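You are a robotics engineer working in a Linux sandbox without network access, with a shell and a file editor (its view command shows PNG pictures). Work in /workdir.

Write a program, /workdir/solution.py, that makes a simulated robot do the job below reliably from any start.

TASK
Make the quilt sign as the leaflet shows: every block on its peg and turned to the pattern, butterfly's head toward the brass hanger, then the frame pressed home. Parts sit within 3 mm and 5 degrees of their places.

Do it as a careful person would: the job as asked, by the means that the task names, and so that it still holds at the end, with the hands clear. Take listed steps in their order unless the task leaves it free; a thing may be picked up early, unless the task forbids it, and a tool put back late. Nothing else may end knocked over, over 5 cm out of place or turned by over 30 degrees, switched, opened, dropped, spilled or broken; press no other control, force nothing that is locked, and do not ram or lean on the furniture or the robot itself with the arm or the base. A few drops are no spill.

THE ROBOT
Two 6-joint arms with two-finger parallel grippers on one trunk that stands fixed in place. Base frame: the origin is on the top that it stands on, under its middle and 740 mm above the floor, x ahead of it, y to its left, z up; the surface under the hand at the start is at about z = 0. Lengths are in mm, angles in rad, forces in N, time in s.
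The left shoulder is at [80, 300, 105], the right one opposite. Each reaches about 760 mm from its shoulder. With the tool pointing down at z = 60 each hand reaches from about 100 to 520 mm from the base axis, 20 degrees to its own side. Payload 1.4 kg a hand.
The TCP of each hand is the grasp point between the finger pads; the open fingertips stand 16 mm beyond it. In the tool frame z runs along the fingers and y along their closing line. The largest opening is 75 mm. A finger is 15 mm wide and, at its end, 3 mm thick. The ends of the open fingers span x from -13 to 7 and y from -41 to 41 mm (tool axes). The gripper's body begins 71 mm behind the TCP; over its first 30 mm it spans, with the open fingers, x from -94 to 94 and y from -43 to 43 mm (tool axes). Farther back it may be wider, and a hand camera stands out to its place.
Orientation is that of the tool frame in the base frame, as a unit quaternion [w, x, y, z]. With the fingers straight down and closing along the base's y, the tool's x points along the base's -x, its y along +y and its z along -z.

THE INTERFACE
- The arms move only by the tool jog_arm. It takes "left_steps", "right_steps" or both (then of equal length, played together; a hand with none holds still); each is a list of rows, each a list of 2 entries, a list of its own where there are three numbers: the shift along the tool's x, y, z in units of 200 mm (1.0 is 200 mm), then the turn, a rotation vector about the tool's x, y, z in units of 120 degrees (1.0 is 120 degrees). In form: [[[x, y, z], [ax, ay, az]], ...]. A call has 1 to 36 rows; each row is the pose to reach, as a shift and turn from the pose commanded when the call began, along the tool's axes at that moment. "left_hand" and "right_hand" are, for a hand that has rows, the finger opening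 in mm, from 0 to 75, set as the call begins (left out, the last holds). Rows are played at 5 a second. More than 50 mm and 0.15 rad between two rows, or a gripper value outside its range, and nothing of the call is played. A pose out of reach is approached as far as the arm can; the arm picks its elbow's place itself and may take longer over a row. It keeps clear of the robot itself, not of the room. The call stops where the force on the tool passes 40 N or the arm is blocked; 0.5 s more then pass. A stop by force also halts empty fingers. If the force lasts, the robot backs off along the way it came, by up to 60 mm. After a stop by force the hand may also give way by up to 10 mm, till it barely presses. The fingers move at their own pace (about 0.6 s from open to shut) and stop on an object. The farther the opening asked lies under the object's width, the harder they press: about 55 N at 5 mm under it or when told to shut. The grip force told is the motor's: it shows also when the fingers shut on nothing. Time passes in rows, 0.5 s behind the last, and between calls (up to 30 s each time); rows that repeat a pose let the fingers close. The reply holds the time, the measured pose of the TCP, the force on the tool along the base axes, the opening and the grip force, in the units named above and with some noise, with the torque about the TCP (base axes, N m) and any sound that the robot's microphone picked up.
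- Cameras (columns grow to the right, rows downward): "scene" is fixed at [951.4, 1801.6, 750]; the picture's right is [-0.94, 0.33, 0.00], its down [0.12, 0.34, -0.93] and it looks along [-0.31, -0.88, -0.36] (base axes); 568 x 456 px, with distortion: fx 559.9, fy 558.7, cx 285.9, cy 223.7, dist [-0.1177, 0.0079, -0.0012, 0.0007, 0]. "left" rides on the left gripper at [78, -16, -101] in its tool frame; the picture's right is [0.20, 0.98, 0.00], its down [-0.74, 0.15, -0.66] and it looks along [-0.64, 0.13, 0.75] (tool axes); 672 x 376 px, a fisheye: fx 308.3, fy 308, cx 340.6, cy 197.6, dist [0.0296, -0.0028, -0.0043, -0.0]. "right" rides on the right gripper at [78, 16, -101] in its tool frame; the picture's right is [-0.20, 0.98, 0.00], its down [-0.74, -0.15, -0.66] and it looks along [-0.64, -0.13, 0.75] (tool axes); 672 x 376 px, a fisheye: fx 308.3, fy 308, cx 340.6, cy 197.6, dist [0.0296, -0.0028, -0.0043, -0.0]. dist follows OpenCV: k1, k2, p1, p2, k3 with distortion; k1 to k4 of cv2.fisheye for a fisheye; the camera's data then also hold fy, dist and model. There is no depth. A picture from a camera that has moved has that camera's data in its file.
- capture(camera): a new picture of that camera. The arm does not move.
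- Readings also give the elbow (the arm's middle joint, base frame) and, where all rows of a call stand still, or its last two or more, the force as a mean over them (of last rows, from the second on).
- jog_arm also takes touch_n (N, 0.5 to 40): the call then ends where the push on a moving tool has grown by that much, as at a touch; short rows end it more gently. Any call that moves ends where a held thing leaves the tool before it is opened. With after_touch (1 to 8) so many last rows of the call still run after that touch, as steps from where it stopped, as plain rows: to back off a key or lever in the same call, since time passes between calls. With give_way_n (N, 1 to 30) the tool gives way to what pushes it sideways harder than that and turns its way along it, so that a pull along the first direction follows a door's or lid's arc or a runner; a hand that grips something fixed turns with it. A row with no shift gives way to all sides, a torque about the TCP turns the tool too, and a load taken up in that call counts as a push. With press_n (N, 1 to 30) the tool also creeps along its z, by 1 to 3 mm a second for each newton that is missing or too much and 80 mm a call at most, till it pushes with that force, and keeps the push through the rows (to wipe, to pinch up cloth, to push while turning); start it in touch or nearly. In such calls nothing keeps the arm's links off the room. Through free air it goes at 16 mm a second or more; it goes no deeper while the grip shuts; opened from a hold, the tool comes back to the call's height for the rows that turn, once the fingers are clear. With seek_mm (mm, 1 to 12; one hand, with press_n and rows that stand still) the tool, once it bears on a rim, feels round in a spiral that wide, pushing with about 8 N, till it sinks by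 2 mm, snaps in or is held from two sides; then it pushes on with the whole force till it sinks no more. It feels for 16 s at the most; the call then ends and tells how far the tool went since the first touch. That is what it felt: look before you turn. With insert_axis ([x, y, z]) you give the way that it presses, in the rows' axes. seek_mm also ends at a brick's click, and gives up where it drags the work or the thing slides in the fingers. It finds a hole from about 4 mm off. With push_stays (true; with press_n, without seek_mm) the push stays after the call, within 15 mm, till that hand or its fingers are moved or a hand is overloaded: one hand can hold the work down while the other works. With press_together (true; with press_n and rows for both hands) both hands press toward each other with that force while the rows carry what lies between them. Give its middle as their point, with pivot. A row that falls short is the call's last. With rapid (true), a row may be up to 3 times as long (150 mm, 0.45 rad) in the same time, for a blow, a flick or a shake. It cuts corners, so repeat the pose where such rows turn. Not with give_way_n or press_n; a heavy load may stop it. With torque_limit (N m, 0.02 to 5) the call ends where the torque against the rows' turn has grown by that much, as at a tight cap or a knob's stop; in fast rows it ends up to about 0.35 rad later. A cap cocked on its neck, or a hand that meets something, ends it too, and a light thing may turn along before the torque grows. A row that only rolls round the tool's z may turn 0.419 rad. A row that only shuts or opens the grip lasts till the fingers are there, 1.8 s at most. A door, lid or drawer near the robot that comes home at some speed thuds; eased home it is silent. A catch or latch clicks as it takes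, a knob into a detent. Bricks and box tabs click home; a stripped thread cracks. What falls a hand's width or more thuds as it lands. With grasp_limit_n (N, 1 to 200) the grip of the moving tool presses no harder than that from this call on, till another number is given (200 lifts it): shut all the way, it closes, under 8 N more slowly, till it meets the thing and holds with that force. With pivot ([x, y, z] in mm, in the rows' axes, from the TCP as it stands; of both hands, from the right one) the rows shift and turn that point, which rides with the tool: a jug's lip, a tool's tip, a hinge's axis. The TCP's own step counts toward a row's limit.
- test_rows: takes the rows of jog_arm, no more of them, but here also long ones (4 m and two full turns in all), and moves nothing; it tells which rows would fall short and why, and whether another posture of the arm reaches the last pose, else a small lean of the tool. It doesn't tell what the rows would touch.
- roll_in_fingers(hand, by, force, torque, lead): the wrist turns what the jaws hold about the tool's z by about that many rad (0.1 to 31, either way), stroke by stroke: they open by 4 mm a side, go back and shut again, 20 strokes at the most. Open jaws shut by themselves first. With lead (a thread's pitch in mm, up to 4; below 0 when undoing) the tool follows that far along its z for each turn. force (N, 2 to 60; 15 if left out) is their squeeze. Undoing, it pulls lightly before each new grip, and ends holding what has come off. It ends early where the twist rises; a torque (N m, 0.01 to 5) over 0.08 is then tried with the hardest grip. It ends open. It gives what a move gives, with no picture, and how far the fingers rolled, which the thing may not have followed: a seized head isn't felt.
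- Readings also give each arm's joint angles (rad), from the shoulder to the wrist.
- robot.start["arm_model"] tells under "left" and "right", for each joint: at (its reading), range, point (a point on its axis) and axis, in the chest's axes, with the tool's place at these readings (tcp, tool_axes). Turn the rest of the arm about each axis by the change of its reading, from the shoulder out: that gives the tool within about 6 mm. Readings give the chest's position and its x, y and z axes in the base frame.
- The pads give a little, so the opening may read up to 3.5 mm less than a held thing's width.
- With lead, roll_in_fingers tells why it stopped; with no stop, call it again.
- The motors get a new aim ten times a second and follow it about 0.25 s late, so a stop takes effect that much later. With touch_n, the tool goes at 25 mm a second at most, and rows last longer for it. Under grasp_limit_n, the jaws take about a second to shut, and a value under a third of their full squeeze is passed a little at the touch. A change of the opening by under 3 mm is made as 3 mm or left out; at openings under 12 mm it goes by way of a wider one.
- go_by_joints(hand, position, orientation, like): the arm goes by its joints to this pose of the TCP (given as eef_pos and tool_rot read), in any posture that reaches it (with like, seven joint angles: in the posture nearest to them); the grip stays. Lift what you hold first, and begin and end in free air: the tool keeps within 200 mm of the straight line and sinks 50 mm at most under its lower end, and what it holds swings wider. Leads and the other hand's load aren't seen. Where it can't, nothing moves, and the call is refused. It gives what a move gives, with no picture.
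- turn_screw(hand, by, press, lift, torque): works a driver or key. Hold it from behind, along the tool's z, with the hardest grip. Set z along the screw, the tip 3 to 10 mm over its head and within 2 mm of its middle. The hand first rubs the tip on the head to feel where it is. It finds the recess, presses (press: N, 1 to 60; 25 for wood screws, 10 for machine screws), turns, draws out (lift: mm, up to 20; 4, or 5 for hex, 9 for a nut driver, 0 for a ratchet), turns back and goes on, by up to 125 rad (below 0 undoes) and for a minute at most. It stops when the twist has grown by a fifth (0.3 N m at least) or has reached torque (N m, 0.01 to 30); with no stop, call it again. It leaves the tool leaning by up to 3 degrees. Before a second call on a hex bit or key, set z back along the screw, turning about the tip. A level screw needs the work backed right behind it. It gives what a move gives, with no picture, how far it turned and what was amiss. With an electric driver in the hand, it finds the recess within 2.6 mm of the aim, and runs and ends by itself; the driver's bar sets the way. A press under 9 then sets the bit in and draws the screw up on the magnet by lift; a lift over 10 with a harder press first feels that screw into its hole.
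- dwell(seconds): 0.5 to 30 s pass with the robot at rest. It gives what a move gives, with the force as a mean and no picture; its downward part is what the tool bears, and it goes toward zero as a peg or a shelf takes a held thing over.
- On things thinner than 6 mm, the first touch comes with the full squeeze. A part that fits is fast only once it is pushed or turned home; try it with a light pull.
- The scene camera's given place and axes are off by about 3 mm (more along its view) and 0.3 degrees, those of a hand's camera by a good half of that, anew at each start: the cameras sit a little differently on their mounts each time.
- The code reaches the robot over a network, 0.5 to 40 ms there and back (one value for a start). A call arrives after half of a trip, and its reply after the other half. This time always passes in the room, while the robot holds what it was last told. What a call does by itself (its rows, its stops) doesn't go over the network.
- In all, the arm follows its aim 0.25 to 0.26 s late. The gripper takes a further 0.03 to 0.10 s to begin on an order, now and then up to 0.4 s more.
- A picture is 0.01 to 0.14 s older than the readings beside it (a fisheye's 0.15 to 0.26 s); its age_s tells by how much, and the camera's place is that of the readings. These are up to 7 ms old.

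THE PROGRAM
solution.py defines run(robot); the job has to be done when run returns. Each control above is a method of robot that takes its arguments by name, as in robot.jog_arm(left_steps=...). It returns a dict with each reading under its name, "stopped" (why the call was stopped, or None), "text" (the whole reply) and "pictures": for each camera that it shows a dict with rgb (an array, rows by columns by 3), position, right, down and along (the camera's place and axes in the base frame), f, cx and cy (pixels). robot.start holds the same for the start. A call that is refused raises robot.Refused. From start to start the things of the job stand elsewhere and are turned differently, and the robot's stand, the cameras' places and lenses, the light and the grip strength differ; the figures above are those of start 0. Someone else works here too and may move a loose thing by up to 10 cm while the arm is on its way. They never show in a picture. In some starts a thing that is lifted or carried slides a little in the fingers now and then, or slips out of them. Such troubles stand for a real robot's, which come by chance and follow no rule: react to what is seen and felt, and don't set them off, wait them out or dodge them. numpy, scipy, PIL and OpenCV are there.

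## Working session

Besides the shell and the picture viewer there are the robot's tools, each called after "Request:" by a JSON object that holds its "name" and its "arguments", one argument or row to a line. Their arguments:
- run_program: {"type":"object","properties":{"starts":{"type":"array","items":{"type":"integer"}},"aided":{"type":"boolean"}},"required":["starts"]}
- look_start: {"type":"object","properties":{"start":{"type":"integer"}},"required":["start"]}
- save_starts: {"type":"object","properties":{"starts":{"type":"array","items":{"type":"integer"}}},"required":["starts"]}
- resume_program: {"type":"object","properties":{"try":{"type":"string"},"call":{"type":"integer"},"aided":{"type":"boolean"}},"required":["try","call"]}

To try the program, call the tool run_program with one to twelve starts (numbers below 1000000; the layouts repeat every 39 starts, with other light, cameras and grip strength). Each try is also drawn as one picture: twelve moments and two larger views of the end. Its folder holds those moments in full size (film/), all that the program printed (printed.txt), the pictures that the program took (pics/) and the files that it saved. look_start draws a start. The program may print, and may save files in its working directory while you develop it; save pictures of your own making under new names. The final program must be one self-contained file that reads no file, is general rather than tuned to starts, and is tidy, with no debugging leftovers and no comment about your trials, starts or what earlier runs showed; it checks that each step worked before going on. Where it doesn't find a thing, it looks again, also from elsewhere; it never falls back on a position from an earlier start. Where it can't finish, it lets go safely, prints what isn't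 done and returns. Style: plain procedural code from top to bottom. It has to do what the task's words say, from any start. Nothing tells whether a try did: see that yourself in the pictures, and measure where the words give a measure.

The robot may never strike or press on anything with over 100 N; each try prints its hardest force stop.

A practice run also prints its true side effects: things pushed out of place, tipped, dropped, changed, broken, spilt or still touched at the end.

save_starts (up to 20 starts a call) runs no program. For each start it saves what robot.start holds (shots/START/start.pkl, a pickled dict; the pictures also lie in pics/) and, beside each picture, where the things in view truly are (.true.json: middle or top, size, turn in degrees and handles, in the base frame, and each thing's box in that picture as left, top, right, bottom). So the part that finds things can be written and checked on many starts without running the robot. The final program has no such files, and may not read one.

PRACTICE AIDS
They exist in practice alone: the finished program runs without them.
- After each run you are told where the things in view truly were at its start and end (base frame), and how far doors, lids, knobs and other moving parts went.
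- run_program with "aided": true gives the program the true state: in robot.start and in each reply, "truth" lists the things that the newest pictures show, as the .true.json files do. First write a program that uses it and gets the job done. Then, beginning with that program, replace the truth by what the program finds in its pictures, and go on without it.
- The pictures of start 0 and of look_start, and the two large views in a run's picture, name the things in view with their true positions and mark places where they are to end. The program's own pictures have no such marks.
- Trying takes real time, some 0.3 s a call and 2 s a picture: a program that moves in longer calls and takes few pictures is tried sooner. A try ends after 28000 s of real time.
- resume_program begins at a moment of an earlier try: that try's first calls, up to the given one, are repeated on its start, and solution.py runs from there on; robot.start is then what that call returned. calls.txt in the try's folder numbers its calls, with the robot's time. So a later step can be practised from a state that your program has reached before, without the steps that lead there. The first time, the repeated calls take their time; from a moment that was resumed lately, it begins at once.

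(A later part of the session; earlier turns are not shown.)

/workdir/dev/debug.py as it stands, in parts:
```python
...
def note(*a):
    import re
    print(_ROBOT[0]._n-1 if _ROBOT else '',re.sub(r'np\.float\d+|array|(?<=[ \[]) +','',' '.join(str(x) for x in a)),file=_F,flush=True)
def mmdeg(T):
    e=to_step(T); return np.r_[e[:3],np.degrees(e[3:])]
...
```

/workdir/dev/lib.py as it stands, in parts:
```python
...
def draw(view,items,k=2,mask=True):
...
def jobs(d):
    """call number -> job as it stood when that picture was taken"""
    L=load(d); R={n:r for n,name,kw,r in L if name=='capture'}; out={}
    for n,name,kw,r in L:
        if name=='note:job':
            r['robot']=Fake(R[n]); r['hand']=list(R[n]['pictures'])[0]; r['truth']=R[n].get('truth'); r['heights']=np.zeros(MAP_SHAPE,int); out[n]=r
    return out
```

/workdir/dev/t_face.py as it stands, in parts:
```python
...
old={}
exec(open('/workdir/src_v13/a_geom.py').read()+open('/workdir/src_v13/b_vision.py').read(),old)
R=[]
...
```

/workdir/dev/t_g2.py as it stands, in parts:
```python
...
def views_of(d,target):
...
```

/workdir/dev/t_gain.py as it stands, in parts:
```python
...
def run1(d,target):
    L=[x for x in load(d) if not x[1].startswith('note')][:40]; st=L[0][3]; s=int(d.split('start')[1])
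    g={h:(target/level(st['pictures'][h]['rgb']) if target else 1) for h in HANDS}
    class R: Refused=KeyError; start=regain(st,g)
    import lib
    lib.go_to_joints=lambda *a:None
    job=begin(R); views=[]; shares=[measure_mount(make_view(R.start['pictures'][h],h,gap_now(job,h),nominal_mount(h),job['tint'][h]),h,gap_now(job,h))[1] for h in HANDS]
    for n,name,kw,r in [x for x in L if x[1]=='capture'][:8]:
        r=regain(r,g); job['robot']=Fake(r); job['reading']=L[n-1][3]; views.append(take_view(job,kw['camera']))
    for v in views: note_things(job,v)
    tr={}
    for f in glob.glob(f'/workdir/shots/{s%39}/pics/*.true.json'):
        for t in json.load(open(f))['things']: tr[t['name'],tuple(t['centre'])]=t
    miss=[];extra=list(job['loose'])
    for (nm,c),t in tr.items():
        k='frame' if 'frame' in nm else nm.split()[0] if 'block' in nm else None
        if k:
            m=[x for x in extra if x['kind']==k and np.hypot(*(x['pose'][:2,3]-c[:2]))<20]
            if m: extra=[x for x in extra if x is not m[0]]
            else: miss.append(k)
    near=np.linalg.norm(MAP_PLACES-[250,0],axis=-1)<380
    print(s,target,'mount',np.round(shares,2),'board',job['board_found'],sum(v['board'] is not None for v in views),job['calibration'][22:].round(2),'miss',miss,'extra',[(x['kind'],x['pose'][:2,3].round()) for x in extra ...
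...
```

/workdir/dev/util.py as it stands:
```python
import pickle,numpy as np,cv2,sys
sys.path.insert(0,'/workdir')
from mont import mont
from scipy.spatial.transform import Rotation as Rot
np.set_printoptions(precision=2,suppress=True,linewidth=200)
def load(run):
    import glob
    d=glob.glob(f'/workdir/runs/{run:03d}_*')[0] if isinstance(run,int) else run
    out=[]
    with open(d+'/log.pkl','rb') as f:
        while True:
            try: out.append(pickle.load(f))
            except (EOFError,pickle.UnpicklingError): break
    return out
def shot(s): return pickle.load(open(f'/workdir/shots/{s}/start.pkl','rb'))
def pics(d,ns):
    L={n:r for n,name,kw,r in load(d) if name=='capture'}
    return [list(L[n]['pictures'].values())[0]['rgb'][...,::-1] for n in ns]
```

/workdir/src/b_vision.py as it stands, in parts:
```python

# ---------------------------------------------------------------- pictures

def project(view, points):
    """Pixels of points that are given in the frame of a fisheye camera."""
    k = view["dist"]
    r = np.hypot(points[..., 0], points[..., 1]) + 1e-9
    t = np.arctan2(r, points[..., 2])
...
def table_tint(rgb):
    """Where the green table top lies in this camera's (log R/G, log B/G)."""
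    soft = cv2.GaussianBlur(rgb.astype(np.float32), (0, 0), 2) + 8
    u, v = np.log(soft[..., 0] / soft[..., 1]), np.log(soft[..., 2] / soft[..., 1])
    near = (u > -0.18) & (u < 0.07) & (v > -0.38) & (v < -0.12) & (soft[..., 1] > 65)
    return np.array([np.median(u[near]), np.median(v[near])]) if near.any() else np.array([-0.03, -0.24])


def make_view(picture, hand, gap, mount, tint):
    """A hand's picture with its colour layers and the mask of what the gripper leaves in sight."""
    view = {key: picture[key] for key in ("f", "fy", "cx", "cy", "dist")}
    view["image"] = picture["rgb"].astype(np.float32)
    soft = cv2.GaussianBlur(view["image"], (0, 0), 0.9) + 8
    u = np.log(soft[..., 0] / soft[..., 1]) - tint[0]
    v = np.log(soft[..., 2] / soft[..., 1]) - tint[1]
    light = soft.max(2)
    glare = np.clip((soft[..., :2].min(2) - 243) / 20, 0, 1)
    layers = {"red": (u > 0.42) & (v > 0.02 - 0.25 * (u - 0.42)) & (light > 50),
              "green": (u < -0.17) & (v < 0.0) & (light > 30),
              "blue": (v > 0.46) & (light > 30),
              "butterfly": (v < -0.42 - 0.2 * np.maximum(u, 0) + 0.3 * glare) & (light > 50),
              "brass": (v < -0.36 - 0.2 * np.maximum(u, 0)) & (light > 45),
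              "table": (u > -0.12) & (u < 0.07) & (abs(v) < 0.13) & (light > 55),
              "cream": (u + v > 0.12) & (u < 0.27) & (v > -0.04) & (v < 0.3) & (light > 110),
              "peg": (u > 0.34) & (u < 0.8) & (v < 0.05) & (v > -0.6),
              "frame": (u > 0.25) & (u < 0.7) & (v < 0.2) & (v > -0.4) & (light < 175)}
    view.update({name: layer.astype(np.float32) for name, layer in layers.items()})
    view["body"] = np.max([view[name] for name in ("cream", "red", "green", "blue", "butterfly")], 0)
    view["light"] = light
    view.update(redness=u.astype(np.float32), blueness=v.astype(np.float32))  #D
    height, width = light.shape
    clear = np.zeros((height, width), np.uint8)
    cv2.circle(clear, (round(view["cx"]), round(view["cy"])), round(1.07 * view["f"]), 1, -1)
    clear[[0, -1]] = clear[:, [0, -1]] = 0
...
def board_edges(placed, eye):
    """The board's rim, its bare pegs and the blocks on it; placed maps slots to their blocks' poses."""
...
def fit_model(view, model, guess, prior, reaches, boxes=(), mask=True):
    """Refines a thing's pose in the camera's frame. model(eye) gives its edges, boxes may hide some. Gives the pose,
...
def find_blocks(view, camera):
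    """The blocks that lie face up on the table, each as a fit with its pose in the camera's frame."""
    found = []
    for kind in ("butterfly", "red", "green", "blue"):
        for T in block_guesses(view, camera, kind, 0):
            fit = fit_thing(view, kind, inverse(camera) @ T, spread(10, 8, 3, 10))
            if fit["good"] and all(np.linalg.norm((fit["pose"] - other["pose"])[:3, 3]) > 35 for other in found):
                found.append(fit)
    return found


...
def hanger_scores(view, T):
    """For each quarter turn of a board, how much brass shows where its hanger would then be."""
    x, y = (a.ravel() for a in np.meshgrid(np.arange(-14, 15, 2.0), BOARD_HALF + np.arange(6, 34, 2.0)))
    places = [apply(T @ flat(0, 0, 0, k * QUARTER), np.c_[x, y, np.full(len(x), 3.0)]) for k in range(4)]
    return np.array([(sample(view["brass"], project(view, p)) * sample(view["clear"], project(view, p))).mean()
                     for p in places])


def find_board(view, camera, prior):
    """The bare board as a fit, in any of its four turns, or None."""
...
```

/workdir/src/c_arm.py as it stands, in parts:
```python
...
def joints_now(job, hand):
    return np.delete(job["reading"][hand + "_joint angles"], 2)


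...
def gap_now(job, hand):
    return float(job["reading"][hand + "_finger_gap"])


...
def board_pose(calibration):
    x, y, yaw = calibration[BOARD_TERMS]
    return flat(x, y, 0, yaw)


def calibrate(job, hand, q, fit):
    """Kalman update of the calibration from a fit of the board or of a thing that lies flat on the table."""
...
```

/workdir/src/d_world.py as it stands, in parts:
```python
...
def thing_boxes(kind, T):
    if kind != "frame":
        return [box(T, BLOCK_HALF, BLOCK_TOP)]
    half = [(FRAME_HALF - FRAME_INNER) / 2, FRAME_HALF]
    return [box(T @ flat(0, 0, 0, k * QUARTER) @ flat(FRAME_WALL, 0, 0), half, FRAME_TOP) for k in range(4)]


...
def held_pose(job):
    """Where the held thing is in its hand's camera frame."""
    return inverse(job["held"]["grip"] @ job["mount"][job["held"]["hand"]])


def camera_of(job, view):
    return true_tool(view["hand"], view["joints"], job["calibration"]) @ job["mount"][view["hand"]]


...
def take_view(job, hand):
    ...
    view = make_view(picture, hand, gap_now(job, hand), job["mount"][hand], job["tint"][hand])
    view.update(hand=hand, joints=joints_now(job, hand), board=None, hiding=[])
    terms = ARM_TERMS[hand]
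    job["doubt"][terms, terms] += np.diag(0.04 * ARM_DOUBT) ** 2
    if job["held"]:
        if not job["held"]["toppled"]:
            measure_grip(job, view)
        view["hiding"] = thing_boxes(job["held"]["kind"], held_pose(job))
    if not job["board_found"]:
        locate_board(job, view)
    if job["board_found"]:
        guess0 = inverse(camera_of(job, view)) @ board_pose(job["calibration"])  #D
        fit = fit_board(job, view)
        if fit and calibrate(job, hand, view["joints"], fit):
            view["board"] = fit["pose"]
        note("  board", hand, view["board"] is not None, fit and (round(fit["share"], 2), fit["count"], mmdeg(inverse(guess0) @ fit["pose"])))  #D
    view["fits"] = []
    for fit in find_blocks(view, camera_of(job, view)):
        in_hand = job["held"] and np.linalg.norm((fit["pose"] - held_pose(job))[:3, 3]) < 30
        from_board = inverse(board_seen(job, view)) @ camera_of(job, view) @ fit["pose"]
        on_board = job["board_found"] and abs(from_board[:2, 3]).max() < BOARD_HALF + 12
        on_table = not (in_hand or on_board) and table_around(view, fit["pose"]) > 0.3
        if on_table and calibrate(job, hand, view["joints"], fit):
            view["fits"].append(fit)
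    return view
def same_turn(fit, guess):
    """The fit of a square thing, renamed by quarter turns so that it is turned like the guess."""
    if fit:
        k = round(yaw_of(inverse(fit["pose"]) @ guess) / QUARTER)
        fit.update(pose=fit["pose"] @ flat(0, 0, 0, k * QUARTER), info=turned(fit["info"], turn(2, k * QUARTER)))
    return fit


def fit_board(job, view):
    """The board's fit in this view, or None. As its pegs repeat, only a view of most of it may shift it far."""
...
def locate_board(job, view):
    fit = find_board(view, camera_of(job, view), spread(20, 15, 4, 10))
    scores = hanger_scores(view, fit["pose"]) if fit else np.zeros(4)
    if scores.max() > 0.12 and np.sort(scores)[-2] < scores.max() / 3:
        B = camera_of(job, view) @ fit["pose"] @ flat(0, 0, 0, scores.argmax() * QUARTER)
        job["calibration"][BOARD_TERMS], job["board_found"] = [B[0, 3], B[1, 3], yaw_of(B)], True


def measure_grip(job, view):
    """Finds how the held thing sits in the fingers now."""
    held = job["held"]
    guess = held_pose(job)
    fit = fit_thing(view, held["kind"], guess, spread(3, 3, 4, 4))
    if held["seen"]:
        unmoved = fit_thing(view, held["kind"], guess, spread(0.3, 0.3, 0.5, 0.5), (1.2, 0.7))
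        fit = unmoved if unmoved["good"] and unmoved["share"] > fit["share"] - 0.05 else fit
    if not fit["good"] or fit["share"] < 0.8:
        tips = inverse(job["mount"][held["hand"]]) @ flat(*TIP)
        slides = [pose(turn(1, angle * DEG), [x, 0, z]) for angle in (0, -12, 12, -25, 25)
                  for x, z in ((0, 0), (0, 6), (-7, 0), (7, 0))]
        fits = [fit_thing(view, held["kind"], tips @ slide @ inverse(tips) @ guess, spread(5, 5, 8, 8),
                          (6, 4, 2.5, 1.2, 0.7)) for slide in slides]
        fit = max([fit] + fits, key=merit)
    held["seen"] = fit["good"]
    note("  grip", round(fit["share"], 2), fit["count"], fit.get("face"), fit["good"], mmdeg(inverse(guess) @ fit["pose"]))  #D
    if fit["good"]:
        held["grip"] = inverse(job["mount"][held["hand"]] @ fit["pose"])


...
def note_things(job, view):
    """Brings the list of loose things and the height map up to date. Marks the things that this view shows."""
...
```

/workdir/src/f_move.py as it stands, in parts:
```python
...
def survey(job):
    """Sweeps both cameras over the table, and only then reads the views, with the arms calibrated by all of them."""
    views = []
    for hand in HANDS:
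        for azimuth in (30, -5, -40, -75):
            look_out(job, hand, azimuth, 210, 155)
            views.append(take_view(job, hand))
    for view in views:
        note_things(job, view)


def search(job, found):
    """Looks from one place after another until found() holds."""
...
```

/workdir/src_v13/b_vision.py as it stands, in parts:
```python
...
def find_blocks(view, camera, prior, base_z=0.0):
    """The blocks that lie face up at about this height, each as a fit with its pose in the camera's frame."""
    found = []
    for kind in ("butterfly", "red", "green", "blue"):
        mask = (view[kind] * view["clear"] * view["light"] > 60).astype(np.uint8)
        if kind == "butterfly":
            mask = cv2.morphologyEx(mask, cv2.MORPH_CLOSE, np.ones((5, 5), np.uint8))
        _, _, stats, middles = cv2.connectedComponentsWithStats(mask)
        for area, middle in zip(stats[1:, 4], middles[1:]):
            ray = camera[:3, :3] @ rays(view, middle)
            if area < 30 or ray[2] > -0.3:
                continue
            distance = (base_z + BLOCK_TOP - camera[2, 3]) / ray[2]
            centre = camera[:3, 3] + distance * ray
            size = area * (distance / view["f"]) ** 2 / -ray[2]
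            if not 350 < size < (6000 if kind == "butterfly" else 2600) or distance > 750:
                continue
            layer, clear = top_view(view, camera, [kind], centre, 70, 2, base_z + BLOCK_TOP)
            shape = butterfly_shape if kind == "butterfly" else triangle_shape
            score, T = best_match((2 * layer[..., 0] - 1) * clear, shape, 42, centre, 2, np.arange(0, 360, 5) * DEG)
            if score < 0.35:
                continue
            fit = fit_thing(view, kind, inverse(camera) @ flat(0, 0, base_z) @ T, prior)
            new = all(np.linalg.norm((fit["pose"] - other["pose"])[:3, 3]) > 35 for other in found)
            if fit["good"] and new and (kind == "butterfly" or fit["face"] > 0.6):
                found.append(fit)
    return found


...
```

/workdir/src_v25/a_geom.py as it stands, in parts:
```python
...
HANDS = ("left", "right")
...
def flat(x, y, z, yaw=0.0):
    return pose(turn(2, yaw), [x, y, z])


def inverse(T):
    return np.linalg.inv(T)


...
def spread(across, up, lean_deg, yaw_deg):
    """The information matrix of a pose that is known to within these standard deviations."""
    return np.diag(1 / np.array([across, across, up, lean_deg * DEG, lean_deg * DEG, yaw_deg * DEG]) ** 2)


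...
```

View /workdir/v/a.png

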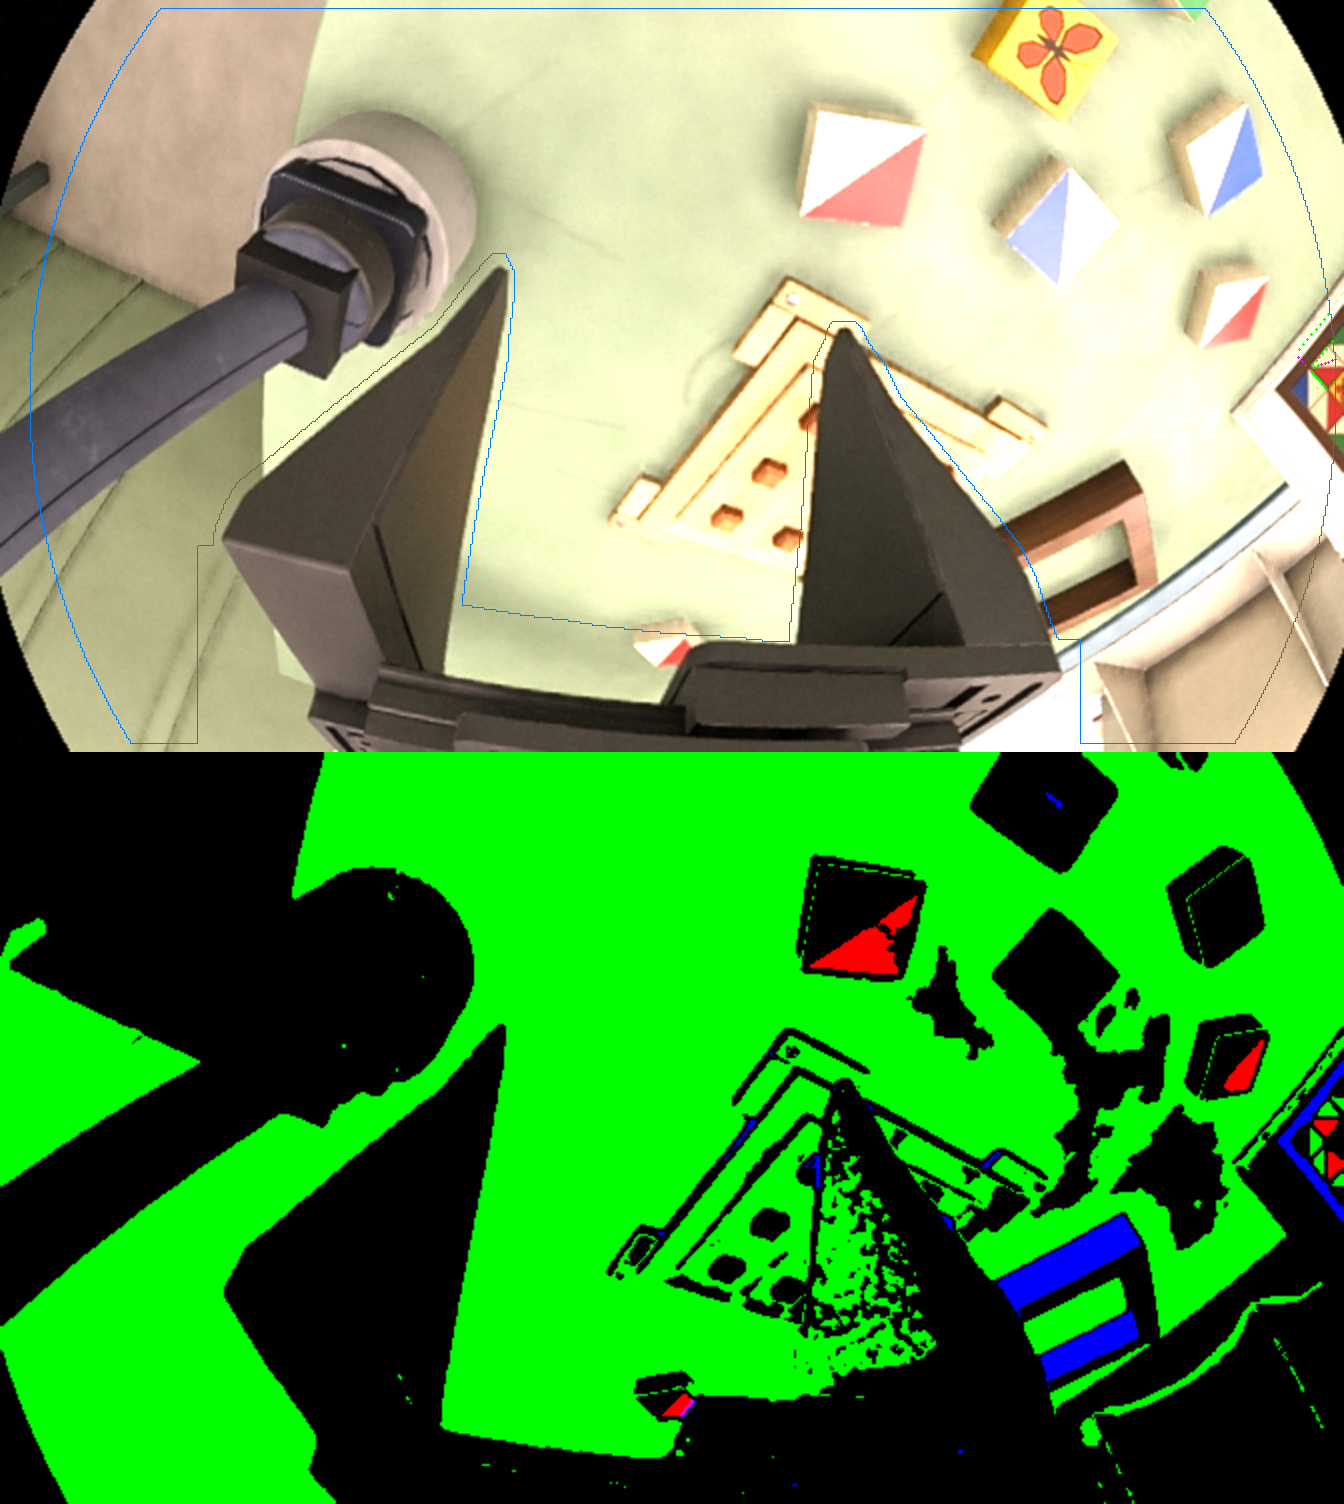

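```bash
cd /workdir; python3 - <<'EOF'
def rep(f,*pairs):
    p='src/'+f+'.py'; s=open(p).read()
    for a,b in pairs:
        assert s.count(a)==1,(f,a,s.count(a))
        s=s.replace(a,b)
    open(p,'w').write(s)
rep('b_vision',
('''"""Where the green table top lies in this camera's (log R/G, log B/G)."""''','''"""How the green table top looks in this camera: log R/G, log B/G and brightness."""'''),
('''    return np.array([np.median(u[near]), np.median(v[near])]) if near.any() else np.array([-0.03, -0.24])''',
'''    if not near.any():
        return np.array([-0.03, -0.24, USUAL_LIGHT])
    return np.array([np.median(values[near]) for values in (u, v, soft[..., 1])])'''),
('''    light = soft.max(2)
''','''    light = soft.max(2) * USUAL_LIGHT / tint[2]
'''),
('(light < 175)','(light < 200)'),
('''# ---------------------------------------------------------------- pictures
''','''# ---------------------------------------------------------------- pictures

# Each camera's brightness is scaled so that the table top has this one.
USUAL_LIGHT = 155

'''),
('''            if fit["good"] and all(np.linalg.norm((fit["pose"] - other["pose"])[:3, 3]) > 35 for other in found):''',
'''            new = all(np.linalg.norm((fit["pose"] - other["pose"])[:3, 3]) > 35 for other in found)
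            if new and fit["good"] and fit["count"] > fit["range"] / 15:'''),
)
EOF
cd dev; export OMP_NUM_THREADS=1 OPENBLAS_NUM_THREADS=1
python3 t_gain.py 0,80,215,250 026_start78 026_start80 026_start82 026_start84 > /tmp/g1 2>&1 & time python3 t_gain.py 0,80,215,250 026_start85 026_start87 026_start89 026_start90; wait; cat /tmp/g1
python3 - <<'EOF'
from lib import *
import os
L=[]
for s in os.listdir('/workdir/shots'):
    st=pickle.load(open(f'/workdir/shots/{s}/start.pkl','rb'))
    for h in HANDS:
        rgb=st['pictures'][h]['rgb']; t=table_tint(rgb); soft=cv2.GaussianBlur(rgb.astype(np.float32),(0,0),2)+8
        u,v=np.log(soft[...,0]/soft[...,1])-t[0],np.log(soft[...,2]/soft[...,1])-t[1]
        L.append(t[2]/np.median(soft[...,1][(abs(u)<0.04)&(abs(v)<0.06)&(soft[...,1]>65)]))
print(np.percentile(L,[0,5,50,95,100]))
EOF
```

```text
85 0 mount [0.99 0.92] board True 4 [357.11 207.78  -2.35] miss [] extra [] bare 0.66 tall 0.19
85 80 mount [0.99 0.91] board True 4 [357.11 207.78  -2.35] miss [] extra [] bare 0.66 tall 0.19
85 215 mount [0.99 0.94] board True 4 [356.64 207.57  -2.35] miss [] extra [] bare 0.66 tall 0.19
85 250 mount [0.99 0.94] board True 5 [356.09 207.3   -2.35] miss [] extra [] bare 0.7 tall 0.21
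87 0 mount [0.9  0.95] board True 3 [306.13 -99.01  -1.58] miss ['red'] extra [('red', array([460.,  98.]))] bare 0.68 tall 0.2
87 80 mount [0.9  0.95] board True 3 [306.14 -99.    -1.58] miss ['red', 'frame'] extra [('frame', array([545., -84.])), ('red', array([458.,  98.]))] bare 0.68 tall 0.2
87 215 mount [0.92 0.92] board True 3 [305.9  -99.44  -1.58] miss ['red'] extra [('red', array([458.,  98.]))] bare 0.74 tall 0.19
87 250 mount [0.92 0.91] board True 3 [305.67 -99.12  -1.57] miss ['red', 'red', 'frame'] extra [('frame', array([541., -83.])), ('red', array([458.,  98.])), ('red', array([ 459., -383.]))] bare 0.69 tall 0.23
89 0 mount [0.94 0.87] board True 3 [305.18 -99.44  -1.57] miss [] extra [] bare 0.69 tall 0.2
89 80 mount [0.92 0.85] board True 3 [305.16 -99.44  -1.57] miss [] extra [] bare 0.7 tall 0.2
89 215 mount [0.96 0.87] board True 3 [304.84 -99.79  -1.57] miss [] extra [] bare 0.7 tall 0.2
89 250 mount [0.96 0.87] board True 3 [304.88 -99.57  -1.57] miss [] extra [] bare 0.65 tall 0.26
90 0 mount [0.91 0.95] board True 6 [304.61 -49.03  -1.57] miss [] extra [] bare 0.65 tall 0.2
90 80 mount [0.91 0.95] board True 6 [304.65 -48.96  -1.57] miss [] extra [] bare 0.66 tall 0.2
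90 215 mount [0.91 0.95] board True 6 [304.52 -48.33  -1.57] miss [] extra [] bare 0.71 tall 0.2
90 250 mount [0.91 0.95] board True 3 [305.55 -49.22  -1.58] miss [] extra [] bare 0.47 tall 0.39
78 0 mount [0.96 0.97] board True 5 [285.03 136.98  -2.36] miss [] extra [] bare 0.75 tall 0.17
78 80 mount [0.96 0.97] board True 5 [285.09 136.91  -2.36] miss ['butterfly'] extra [] bare 0.76 tall 0.16
78 215 mount [0.96 0.99] board True 5 [285.12 136.75  -2.36] miss ['butterfly'] extra [] bare 0.76 tall 0.17
78 250 mount [0.96 0.99] board True 5 [285.03 136.74  -2.36] miss [] extra [] bare 0.75 tall 0.17
80 0 mount [0.97 0.96] board True 5 [286.23 136.76  -2.36] miss ['butterfly'] extra [] bare 0.68 tall 0.17
80 80 mount [0.97 0.92] board True 5 [286.22 136.77  -2.36] miss ['butterfly'] extra [] bare 0.69 tall 0.17
80 215 mount [0.97 0.97] board True 5 [286.3  136.24  -2.36] miss [] extra [] bare 0.73 tall 0.17
80 250 mount [0.97 0.99] board True 5 [286.07 136.35  -2.36] miss [] extra [] bare 0.74 tall 0.17
82 0 mount [0.86 0.92] board True 3 [305.72 -98.76  -1.57] miss [] extra [] bare 0.64 tall 0.23
82 80 mount [0.86 0.92] board True 3 [305.69 -98.76  -1.57] miss [] extra [] bare 0.65 tall 0.23
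82 215 mount [0.87 0.94] board True 3 [305.11 -99.31  -1.57] miss [] extra [] bare 0.71 tall 0.22
82 250 mount [0.86 0.94] board True 3 [305.1  -99.19  -1.57] miss [] extra [] bare 0.7 tall 0.22
84 0 mount [0.92 0.94] board True 6 [305.36  -0.37  -1.57] miss [] extra [('butterfly', array([207., 142.]))] bare 0.64 tall 0.19
84 80 mount [0.92 0.94] board True 6 [305.37  -0.37  -1.57] miss [] extra [('butterfly', array([207., 142.]))] bare 0.64 tall 0.19
84 215 mount [0.92 0.94] board True 6 [305.    -0.34  -1.57] miss [] extra [('butterfly', array([206., 142.]))] bare 0.69 tall 0.19
84 250 mount [0.92 0.94] board True 6 [305.    -0.43  -1.57] miss [] extra [('butterfly', array([205., 143.]))] bare 0.6 tall 0.25
[0.77 0.96 0.99 1.   1.02]
real	2m8.151s
user	3m55.523s
sys	0m5.143s
```

```bash
cd /workdir; head -30 runs/026_start87/notes.txt | cut -c1-330; grep -n "board right" runs/026_start87/notes.txt | head -14; sed -n '/^227 PLAN/,/SLOT/p' runs/026_start87/notes.txt | cut -c1-200
```

```text
2  way cost 2101.2
4 travel l t 4.7 tip [248. 405.2 154. ] err [6.2 0.2 -1. ] 0.7 F [2.3, -0.3, 2.1] gap 74.9 
5  way cost 1575.9
7 travel l t 8.6 tip [274.8 281.4 154.4] err [5.6 -0.3 -0.6] 1.7 F [0.4, -0.2, 0.0] gap 74.9 
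8  way cost 1575.9
10 travel l t 12.0 tip [224.3 161.4 154.7] err [3.4 -3.7 -0.3] 1.2 F [1.7, -0.6, 0.9] gap 74.9 
11  way cost 1575.9
13 travel l t 16.0 tip [114.5 92.2 153.9] err [0.1 -5. -1.1] 1.0 F [0.0, -1.1, -0.1] gap 74.9 
14  way cost 4902.8
16 travel l t 22.2 tip [201.8 439.9 140.7] err [0.3 -1.5 0.7] 0.8 F [1.1, 0.8, 1.0] gap 74.9 
16  way cost 1926.1
18 travel r t 25.1 tip [244.1 -404.7 154.5] err [2.2 0.3 -0.5] 1.0 F [2.1, -0.1, 0.6] gap 74.9 
19  way cost 1575.9
21 travel r t 28.2 tip [269.9 -283.3 154.7] err [0.7 -1.6 -0.3] 1.4 F [2.9, 0.2, 2.0] gap 74.9 
22  board right True ((1.0), np.int64(167), ([0. , -0. , -0.5, 1.2, -0.2, 0. ]))
22  way cost 1751.0
24 travel r t 32.2 tip [222.2 -165.5 155.3] err [1.4 -0.5 0.3] 0.8 F [1.8, 1.2, 2.2] gap 74.9 
25  board right True ((0.99), np.int64(160), ([-4.4, 7.5, 0.2, 0.2, 0.2, -0.2]))
25  way cost 1751.0
27 travel r t 35.9 tip [114.8 -96.6 154.3] err [0.4 0.5 -0.7] 0.6 F [0.5, 2.6, 2.6] gap 74.9 
28  board right True ((1.0), np.int64(160), ([-1.5, 0.5, -0.2, 0.3, 0.3, -0.1]))
28 DUMP survey [('red', ([472. , 191.2])), ('butterfly', ([262.2, 136.2])), ('green', ([490. , -219.6])), ('blue', ([257. , 230.9])), ('frame', ([558.6, -54.9])), ('red', ([459.9, 97.7])), ('green', ([228.8, 42. ])), ('red', ([320.4, -255.3])), ('red', ([469.9, -387.8])), ('blue', ([160.8, 205. ]))]
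28 SLOT (-1, 1)
28 PLAN blue left False 6.2 [257. 230.9] [125. 50.] 0.0 False
28  way cost 28.2
30 travel r t 44.4 tip [201.4 -443.1 140.4] err [-0. -1.7 0.4] 0.7 F [0.5, -0.5, 1.5] gap 74.9 
30  way cost 6.6
32 travel l t 47.9 tip [258.3 231.5 72.4] err [1.4 0.7 4.4] 0.7 F [0.2, 0.3, 0.8] gap 72.0 
33  board left False None
34 move l t 52.4 tip [261.7 228.8 34.5] err [0.2 -0.2 0.5] 0.2 F [0.0, -0.9, 0.2] gap 72.0 
15:22  board right True ((1.0), np.int64(167), ([0. , -0. , -0.5, 1.2, -0.2, 0. ]))
18:25  board right True ((0.99), np.int64(160), ([-4.4, 7.5, 0.2, 0.2, 0.2, -0.2]))
21:28  board right True ((1.0), np.int64(160), ([-1.5, 0.5, -0.2, 0.3, 0.3, -0.1]))
55:56  board right False None
58:59  board right False None
61:61  board right False None
66:65  board right False None
71:69  board right True ((0.97), np.int64(99), ([0.4, -0.1, -0.4, -0.3, 0.2, -0.3]))
76:72  board right True ((0.98), np.int64(106), ([0.5, -0.6, -0.2, -0.3, -0. , -0.1]))
80:76  board right True ((0.96), np.int64(161), ([0.4, -0.6, 0.7, -0.3, 0.1, -0.1]))
86:79  board right True ((0.96), np.int64(120), ([1.6, 1.4, -1. , 0.4, -0.4, -0.1]))
89:82  board right False None
92:84  board right False None
97:88  board right True ((0.98), np.int64(68), ([-0.1, -1.3, 0.3, 0.1, 0.1, 0.2]))
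227 PLAN red right True 6.3 [351.4 101.2] [305. -148.8] 10.000000000000012 False
227  way cost 2.4
229 travel l t 456.1 tip [238.7 402.3 138.6] err [5.5 2.3 -1.4] 0.9 F [3.5, 1.3, 1.3] gap 74.9 
229  way cost 4.7
231 travel r t 462.2 tip [345.8 88.7 76.6] err [3.2 -0.4 5.6] 1.2 F [-3.0, -5.7, -2.5] gap 72.0 
232  board right False None
233 move r t 467.1 tip [347.7 102.2 34.5] err [0.2 -0.7 0.5] 0.2 F [-2.2, -3.7, -1.0] gap 72.0 
234 move r t 470.8 tip [347. 102.2 11.5] err [-0.5 -0.7 -1.5] 0.3 F [1.7, 1.9, 0.1] gap 72.0 
235  board right False None
235  pregrasp [3.6 1.2] [350.6 102.9 -0.3]
236 move r t 474.7 tip [351.1 102.3 10.2] err [0.5 -0.6 -2.4] 0.4 F [0.1, 0.5, 0.0] gap 72.0 
237 move r t 478.3 tip [350.9 102.8 16.3] err [0.3 -0.2 3.6] 0.4 F [-1.1, -1.9, -0.5] gap 72.0 
238 move r t 481.8 tip [349.8 103.5 13.8] err [-0.8 0.6 1.2] 0.1 F [2.7, 2.8, 1.7] gap 72.0 
239  board right False None
239  pregrasp [1. 0.1] [350.6 102.4 0.5]
240 fingers r t 483.8 tip [351. 103. 11.5] err [0. 0. 0.] 0.0 F [2.2, 3.7, 0.3] gap 47.0 
242 rise r t 486.3 tip [348.9 100.8 44.9] err [-2. -2.1 -0.6] 0.6 F [1.5, 2.2, 1.2] gap 47.0 
243  grip 0.97 48 1.0 True [0.1 0. 2.6 0. -0.8 -0.2]
243  board right False None
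243  way cost 8.4
245 SWING 0.007000000000000006
246 travel r t 493.0 tip [300.1 -149.9 68.1] err [-2.5 1.4 -1.3] 1.3 F [2.7, 2.3, 0.6] gap 47.0 
247 move r t 496.8 tip [301.6 -152.1 55.7] err [-0.9 -0.8 0.3] 0.0 F [-2.4, -0.7, -1.8] gap 47.0 
248  grip 1.0 50 1.0 True [-0. -0. 0.1 -0.1 -0.1 -0.1]
248  board right True ((0.91), np.int64(178), ([-0.3, 0.5, -0. , 0.1, 0.1, 0. ]))
248  above (1, 0) [-1.4 -1.1 0.5] [-0.2 -0. -0.1]
249 move r t 501.7 tip [305.2 -149.7 43. ] err [0.9 0.3 0.8] 0.1 F [-0.5, 0.8, -1.5] gap 47.0 
250 move r t 505.6 tip [305.7 -148.4 37.6] err [0.6 0.7 5.5] 0.6 F [0.4, 1.1, 4.4] gap 47.0 
251  grip 1.0 50 1.0 True [0. 0. -0. 0.1 0.2 0.1]
251  board right True ((0.92), np.int64(188), ([-0.5, -0.2, -0.2, 0. , 0.1, 0.1]))
251  lowered (1, 0) 5.0 [0.8 -0. 10.6] [0.6 -0.2 -0. ]
252 move r t 509.9 tip [306.3 -148.9 37.2] err [1.2 0.2 9. ] 0.8 F [-0.8, -0.2, 5.5] gap 47.0 
253  grip 1.0 50 1.0 True [0. 0. -0. 0.1 0. 0.1]
253  board right True ((0.93), np.int64(186), ([0.2, 0.3, -0.6, -0. , -0. , -0. ]))
253  lowered (1, 0) 5.0 [1.1 0.2 10.5] [0.7 -0.5 0.4]
254 move r t 514.5 tip [303.7 -151.4 55.6] err [0.7 -0.1 0.4] 0.1 F [-0.6, -0.7, -0.5] gap 47.0 
255  grip 0.99 49 1.0 True [-0. -0. 0. -0.1 -0.2 -0.1]
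255  board right True ((0.89), np.int64(176), ([-0.2, 0.4, 0.3, 0.1, -0. , -0. ]))
255  above (1, 0) [0.8 -0.3 -0.1] [-0.1 -0.2 0. ]
256 move r t 519.5 tip [303. -150.4 42.8] err [-1.2 -0.5 0.3] 0.3 F [-0.7, -0.5, -0.6] gap 47.0 
257 move r t 523.4 tip [304.7 -148.6 38.1] err [-0.2 0.5 5.6] 0.3 F [-0.4, -0.7, 2.3] gap 47.0 
258  grip 1.0 50 1.0 True [0. -0. 0. 0. 0.1 0. ]
258  board right True ((0.92), np.int64(186), ([-0.4, -0.2, 0.2, 0. , 0.1, 0.1]))
258  lowered (1, 0) 5.0 [-0.2 -0.2 10.7] [0.2 -0. -0.2]
259 move r t 527.6 tip [304.9 -148.4 37.2] err [-0. 0.7 8.7] 0.7 F [-0.5, -0.7, 4.9] gap 47.0 
260  grip 1.0 50 1.0 True [-0. 0. -0. 0.1 0.1 -0. ]
260  board right True ((0.94), np.int64(193), ([-0.4, -0.2, -0.6, -0. , 0. , 0.1]))
260  lowered (1, 0) 5.0 [0. 0.1 10.5] [0.5 -0.3 0.2]
261 move r t 532.1 tip [300. -152.8 55.6] err [-1.2 -0.1 0. ] 0.2 F [-0.8, 0.2, -1.5] gap 47.0 
262  grip 1.0 50 1.0 True [-0. -0. 0. -0.1 -0.2 -0.1]
262  board right True ((0.9), np.int64(182), ([-0.3, 0.4, 0.6, 0.1, -0. , 0.1]))
262  above (1, 0) [-1.4 -0.5 -0.4] [-0.1 -0. -0.1]
263 move r t 536.9 tip [303. -151.7 44.1] err [1.6 0.9 1.3] 0.3 F [0.6, -0.6, -0.5] gap 47.0 
264 move r t 540.6 tip [304.7 -149.8 41.7] err [-0.1 -0.6 -0.1] 0.2 F [0.9, 1.3, -0.5] gap 46.8 
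265 move r t 544.6 tip [305.7 -148.5 37.6] err [0.6 0.5 4.7] 0.4 F [0.3, 0.4, 3.3] gap 46.8 
266  grip 1.0 50 1.0 True [0.2 -0.5 -3.5 -1.1 -0.6 -0.7]
266  board right True ((0.94), np.int64(195), ([0.2, 0.3, -0.3, -0. , -0. , -0.1]))
266  lowered (1, 0) 5.0 [0.6 0. 7.1] [-0.9 -0.8 -0.7]
267 fingers r t 546.7 tip [305. -148.8 37.8] err [0. 0. 0.] 0.0 F [0.2, -0.3, 1.7] gap 56.9 
269 rise r t 550.0 tip [305.3 -149.2 98. ] err [0.3 -0.3 -4.9] 0.9 F [0.1, 0.2, -0.6] gap 56.9 
270  board right True ((0.92), np.int64(271), ([-0.5, 0.1, 0.2, -0.1, -0.3, -0.1]))
270  check (1, 0) [((1.13), np.int64(65), (1.0), ([-0.3, 0.2, -0.1, -0. , 0.1, 0.2])), ((0.98), np.int64(64), (1.0), ([0.3, 0.4, 1.3, 0.6, -2.3, 0.3])), ((0.96), np.int64(63), (1.0), ([0.3, 0.4, 1.4, 
270 SLOT (-1, -1)
```

```bash
cd /workdir; python3 - <<'EOF'
def rep(f,*pairs):
    p='src/'+f+'.py'; s=open(p).read()
    for a,b in pairs:
        assert s.count(a)==1,(f,a,s.count(a))
        s=s.replace(a,b)
    open(p,'w').write(s)
s=open('src/d_world.py').read()
a=s.index('    if not job["board_found"]:\n        locate_board(job, view)'); b=s.index('    view["fits"] = []')
s=s[:a]+'''    if not job["board_found"]:
        locate_board(job, view)
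    measure_board(job, view)
'''+s[b:]
s=s.replace('''def measure_grip(job, view):''','''def measure_board(job, view):
    """Fits the board in a view that has no fit of it yet, and calibrates the arm by it."""
    if job["board_found"] and view["board"] is None:
        guess0 = inverse(camera_of(job, view)) @ board_pose(job["calibration"])  #D
        fit = fit_board(job, view)
        if fit and calibrate(job, view["hand"], view["joints"], fit):
            view["board"] = fit["pose"]
        note("  board", view["hand"], view["board"] is not None, fit and (round(fit["share"], 2), fit["count"], mmdeg(inverse(guess0) @ fit["pose"])))  #D


def measure_grip(job, view):''')
open('src/d_world.py','w').write(s)
rep('f_move',('''    for view in views:
        note_things(job, view)
''','''    for view in views:
        measure_board(job, view)
    for view in views:
        note_things(job, view)
'''))
EOF
cd dev; sed -i 's/^    for v in views: note_things(job,v)/    for v in views: measure_board(job,v)\n    for v in views: note_things(job,v)/' t_gain.py
export OMP_NUM_THREADS=1 OPENBLAS_NUM_THREADS=1
python3 t_gain.py 0 $(cd ../runs; ls -d 026* 021*) > /tmp/g1 2>&1 & time python3 t_gain.py 0 $(cd ../runs; ls -d 025* 020* 019* | head -16); wait; cat /tmp/g1; cd ..; ./build.sh dev/logwrap.py dev/debug.py
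```

```text
0 0 mount [0.99 0.95] board False 0 [0. 0. 0.] miss ['blue', 'red', 'green', 'red', 'butterfly', 'red', 'green', 'red', 'blue', 'frame'] extra [] bare 0.0 tall 1.0
19 0 mount [0.78 0.97] board True 6 [253.91  49.25  -1.57] miss ['red'] extra [] bare 0.66 tall 0.21
27 0 mount [1.   0.94] board True 5 [286.33 137.97  -2.36] miss [] extra [] bare 0.66 tall 0.18
28 0 mount [0.95 0.97] board True 6 [285.55 209.17  -2.36] miss [] extra [] bare 0.65 tall 0.22
32 0 mount [0.95 0.96] board True 6 [304.25  -0.06  -1.57] miss [] extra [] bare 0.63 tall 0.24
34 0 mount [0.94 0.92] board True 6 [285.57 138.24  -2.36] miss [] extra [] bare 0.64 tall 0.19
8 0 mount [0.94 0.88] board True 7 [ 304.84 -150.47   -1.57] miss [] extra [] bare 0.65 tall 0.23
78 0 mount [0.96 0.97] board True 5 [285.03 136.98  -2.36] miss [] extra [] bare 0.75 tall 0.17
80 0 mount [0.97 0.96] board True 5 [286.23 136.76  -2.36] miss ['butterfly'] extra [] bare 0.68 tall 0.17
82 0 mount [0.86 0.92] board True 6 [304.53 -99.17  -1.57] miss [] extra [] bare 0.64 tall 0.23
84 0 mount [0.92 0.94] board True 6 [305.36  -0.37  -1.57] miss [] extra [('butterfly', array([207., 142.]))] bare 0.64 tall 0.19
85 0 mount [0.99 0.92] board True 5 [356.71 207.34  -2.35] miss [] extra [] bare 0.66 tall 0.19
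87 0 mount [0.9  0.95] board True 3 [306.13 -99.01  -1.58] miss ['red'] extra [('red', array([460.,  98.]))] bare 0.68 tall 0.2
89 0 mount [0.94 0.87] board True 6 [ 305.53 -100.26   -1.57] miss [] extra [] bare 0.67 tall 0.21
90 0 mount [0.91 0.95] board True 6 [304.61 -49.03  -1.57] miss [] extra [] bare 0.65 tall 0.2Traceback (most recent call last):
  File "/workdir/dev/t_gain.py", line 34, in <module>
    for t in sys.argv[1].split(','): run1(glob.glob('/workdir/runs/'+d)[0],int(t))
                                     ~~~~^^^^^^^^^^^^^^^^^^^^^^^^^^^^^^^^^^^^^^^^^
  File "/workdir/dev/t_gain.py", line 11, in run1
    L=[x for x in load(d) if not x[1].startswith('note')][:40]; st=L[0][3]; s=int(d.split('start')[1])
                  ~~~~^^^
  File "/workdir/dev/util.py", line 10, in load
    with open(d+'/log.pkl','rb') as f:
         ~~~~^^^^^^^^^^^^^^^^^^^
FileNotFoundError: [Errno 2] No such file or directory: '/workdir/runs/020_start0/log.pkl'

real	0m1.278s
user	0m0.824s
sys	0m0.131s
```

```bash
cd /workdir/dev; cat > t_g3.py <<'EOF'
__name__='x'
exec(open('t_g2.py').read())
job,views=views_of('026_start87',0); out=[]
print(job['calibration'])
for v in views[:4]:
    guess=inverse(camera_of(job,v))@board_pose(job['calibration'])
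    f=fit_board(job,v); g=fit_model(v,lambda eye:board_edges({},eye),guess,spread(5,4,1.5,2),(6,4,2.5,1.2,.7)); fb=find_board(v,camera_of(job,v),spread(20,15,4,10))
    print(f and (f['share'],f['count'],mmdeg(inverse(guess)@f['pose'])),g['share'],g['sight'],fb and (fb['share'],fb['count'],mmdeg(inverse(guess)@same_turn(fb,guess)['pose']),hanger_scores(v,fb['pose'])),[(x['kind'],(camera_of(job,v)@x['pose'])[:3,3]) for x in v['fits']])
    out.append(draw(v,[(guess,lambda e:board_edges({},e))],k=1))
cv2.imwrite('/workdir/v/a.png',np.vstack([np.hstack(out[:2]),np.hstack(out[2:])]))
EOF
python3 t_g3.py
```

```text
[ -0.    -0.    -0.    -0.03  -0.02  -0.     0.    -0.     0.15  -0.    -0.01   0.     0.01   0.     0.06   0.01   0.05   0.01  -0.01   1.54  -0.    -0.01 306.13 -99.01  -1.58]
None 0.0 0 None [('red', array([450.58, 196.5 ,   4.25]))]
None 0.30270270270270266 86 None [('butterfly', array([252.33, 142.07,  -1.43])), ('red', array([471.96, 191.15,  -3.27])), ('green', array([ 455.86, -241.19,   -1.36])), ('blue', array([256.97, 230.89,  -0.12]))]
None 0.35202492211837993 78 None [('butterfly', array([262.15, 136.25,   0.6 ])), ('red', array([459.92,  97.73,   0.44])), ('green', array([228.79,  42.04,  -3.58])), ('blue', array([265.88, 224.1 ,   2.44]))]
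None 0.20942408376963345 89 (np.float64(0.9934456928838951), np.int64(119), array([ 18.82, -18.64,   1.62,   0.02,  -0.63,  -4.64]), array([0., 0., 0., 0.], dtype=float32)) [('butterfly', array([266.31, 125.16,  -0.13])), ('red', array([478.96, 175.74,   1.1 ])), ('red', array([466.07,  86.55,  -2.07])), ('red', array([ 289.09, -273.67,    5.25])), ('green', array([232.31,  33.18,  -1.28])), ('blue', array([270.22, 213.26,   1.02]))]
```

View /workdir/v/a.png

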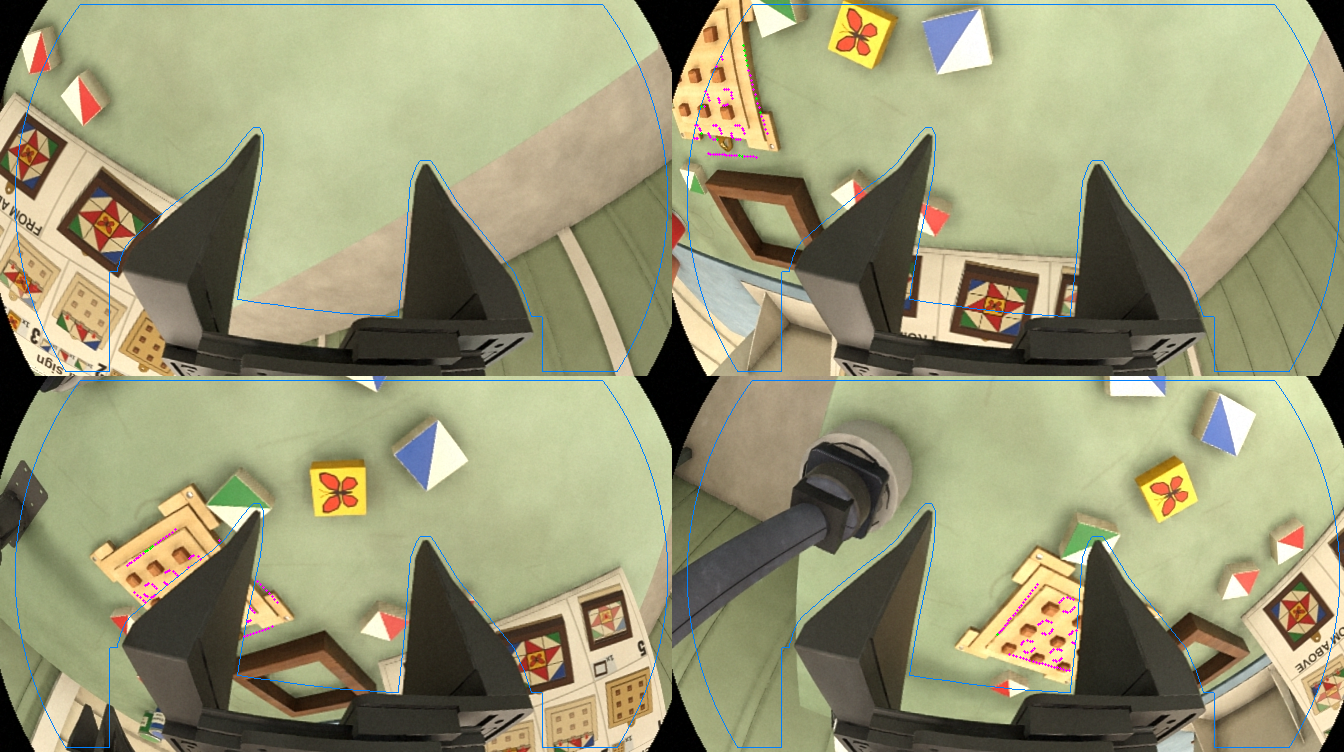

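```bash
cd /workdir/dev; cat > t_wl.py <<'EOF'
from lib import *
R=[]
for d in sorted(glob.glob('/workdir/runs/026*')+glob.glob('/workdir/runs/021*')+glob.glob('/workdir/runs/025*')):
    J=jobs(d); last=list(J.values())[-1]
    for n,job in list(J.items())[:40]:
        h=job['hand']; pic=job['robot'].r['pictures'][h]
        view=make_view(pic,h,gap_now(job,h),job['mount'][h],job['tint'][h] if len(job['tint'][h])==3 else np.r_[job['tint'][h],155]); view.update(hand=h,joints=joints_now(job,h))
        G=inverse(camera_of(last,view))@board_pose(last['calibration'])
        hid=thing_boxes(job['held']['kind'],held_pose(job)) if job['held'] else []
        for x,y in((49,0),(-49,0),(0,49),(0,-49)):
            f=fit_model(view,lambda e:board_edges(job['placed'],e),G@flat(x,y,0),spread(5,4,1.5,2),(6,4,2.5,1.2,.7),hid)
            if f['count']>=45: R.append((round(f['share'],2),int(f['count']),len(job['placed']),d[-10:],n))
print(len(R))
for c in (45,80,100,150): print(c,sorted([r for r in R if r[1]>=c])[-4:])
EOF
time python3 t_wl.py
```

```text
1813
45 [(np.float64(0.93), 85, 0, '26_start80', 28), (np.float64(0.93), 103, 0, '21_start28', 14), (np.float64(0.94), 48, 0, '26_start85', 28), (np.float64(0.94), 68, 0, '26_start87', 72)]
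80 [(np.float64(0.91), 109, 0, '26_start87', 22), (np.float64(0.92), 85, 0, '26_start84', 22), (np.float64(0.93), 85, 0, '26_start80', 28), (np.float64(0.93), 103, 0, '21_start28', 14)]
100 [(np.float64(0.91), 107, 0, '25_start54', 22), (np.float64(0.91), 107, 0, '25_start61', 22), (np.float64(0.91), 109, 0, '26_start87', 22), (np.float64(0.93), 103, 0, '21_start28', 14)]
150 []
real	3m52.313s
user	3m29.482s
sys	0m1.506s
```

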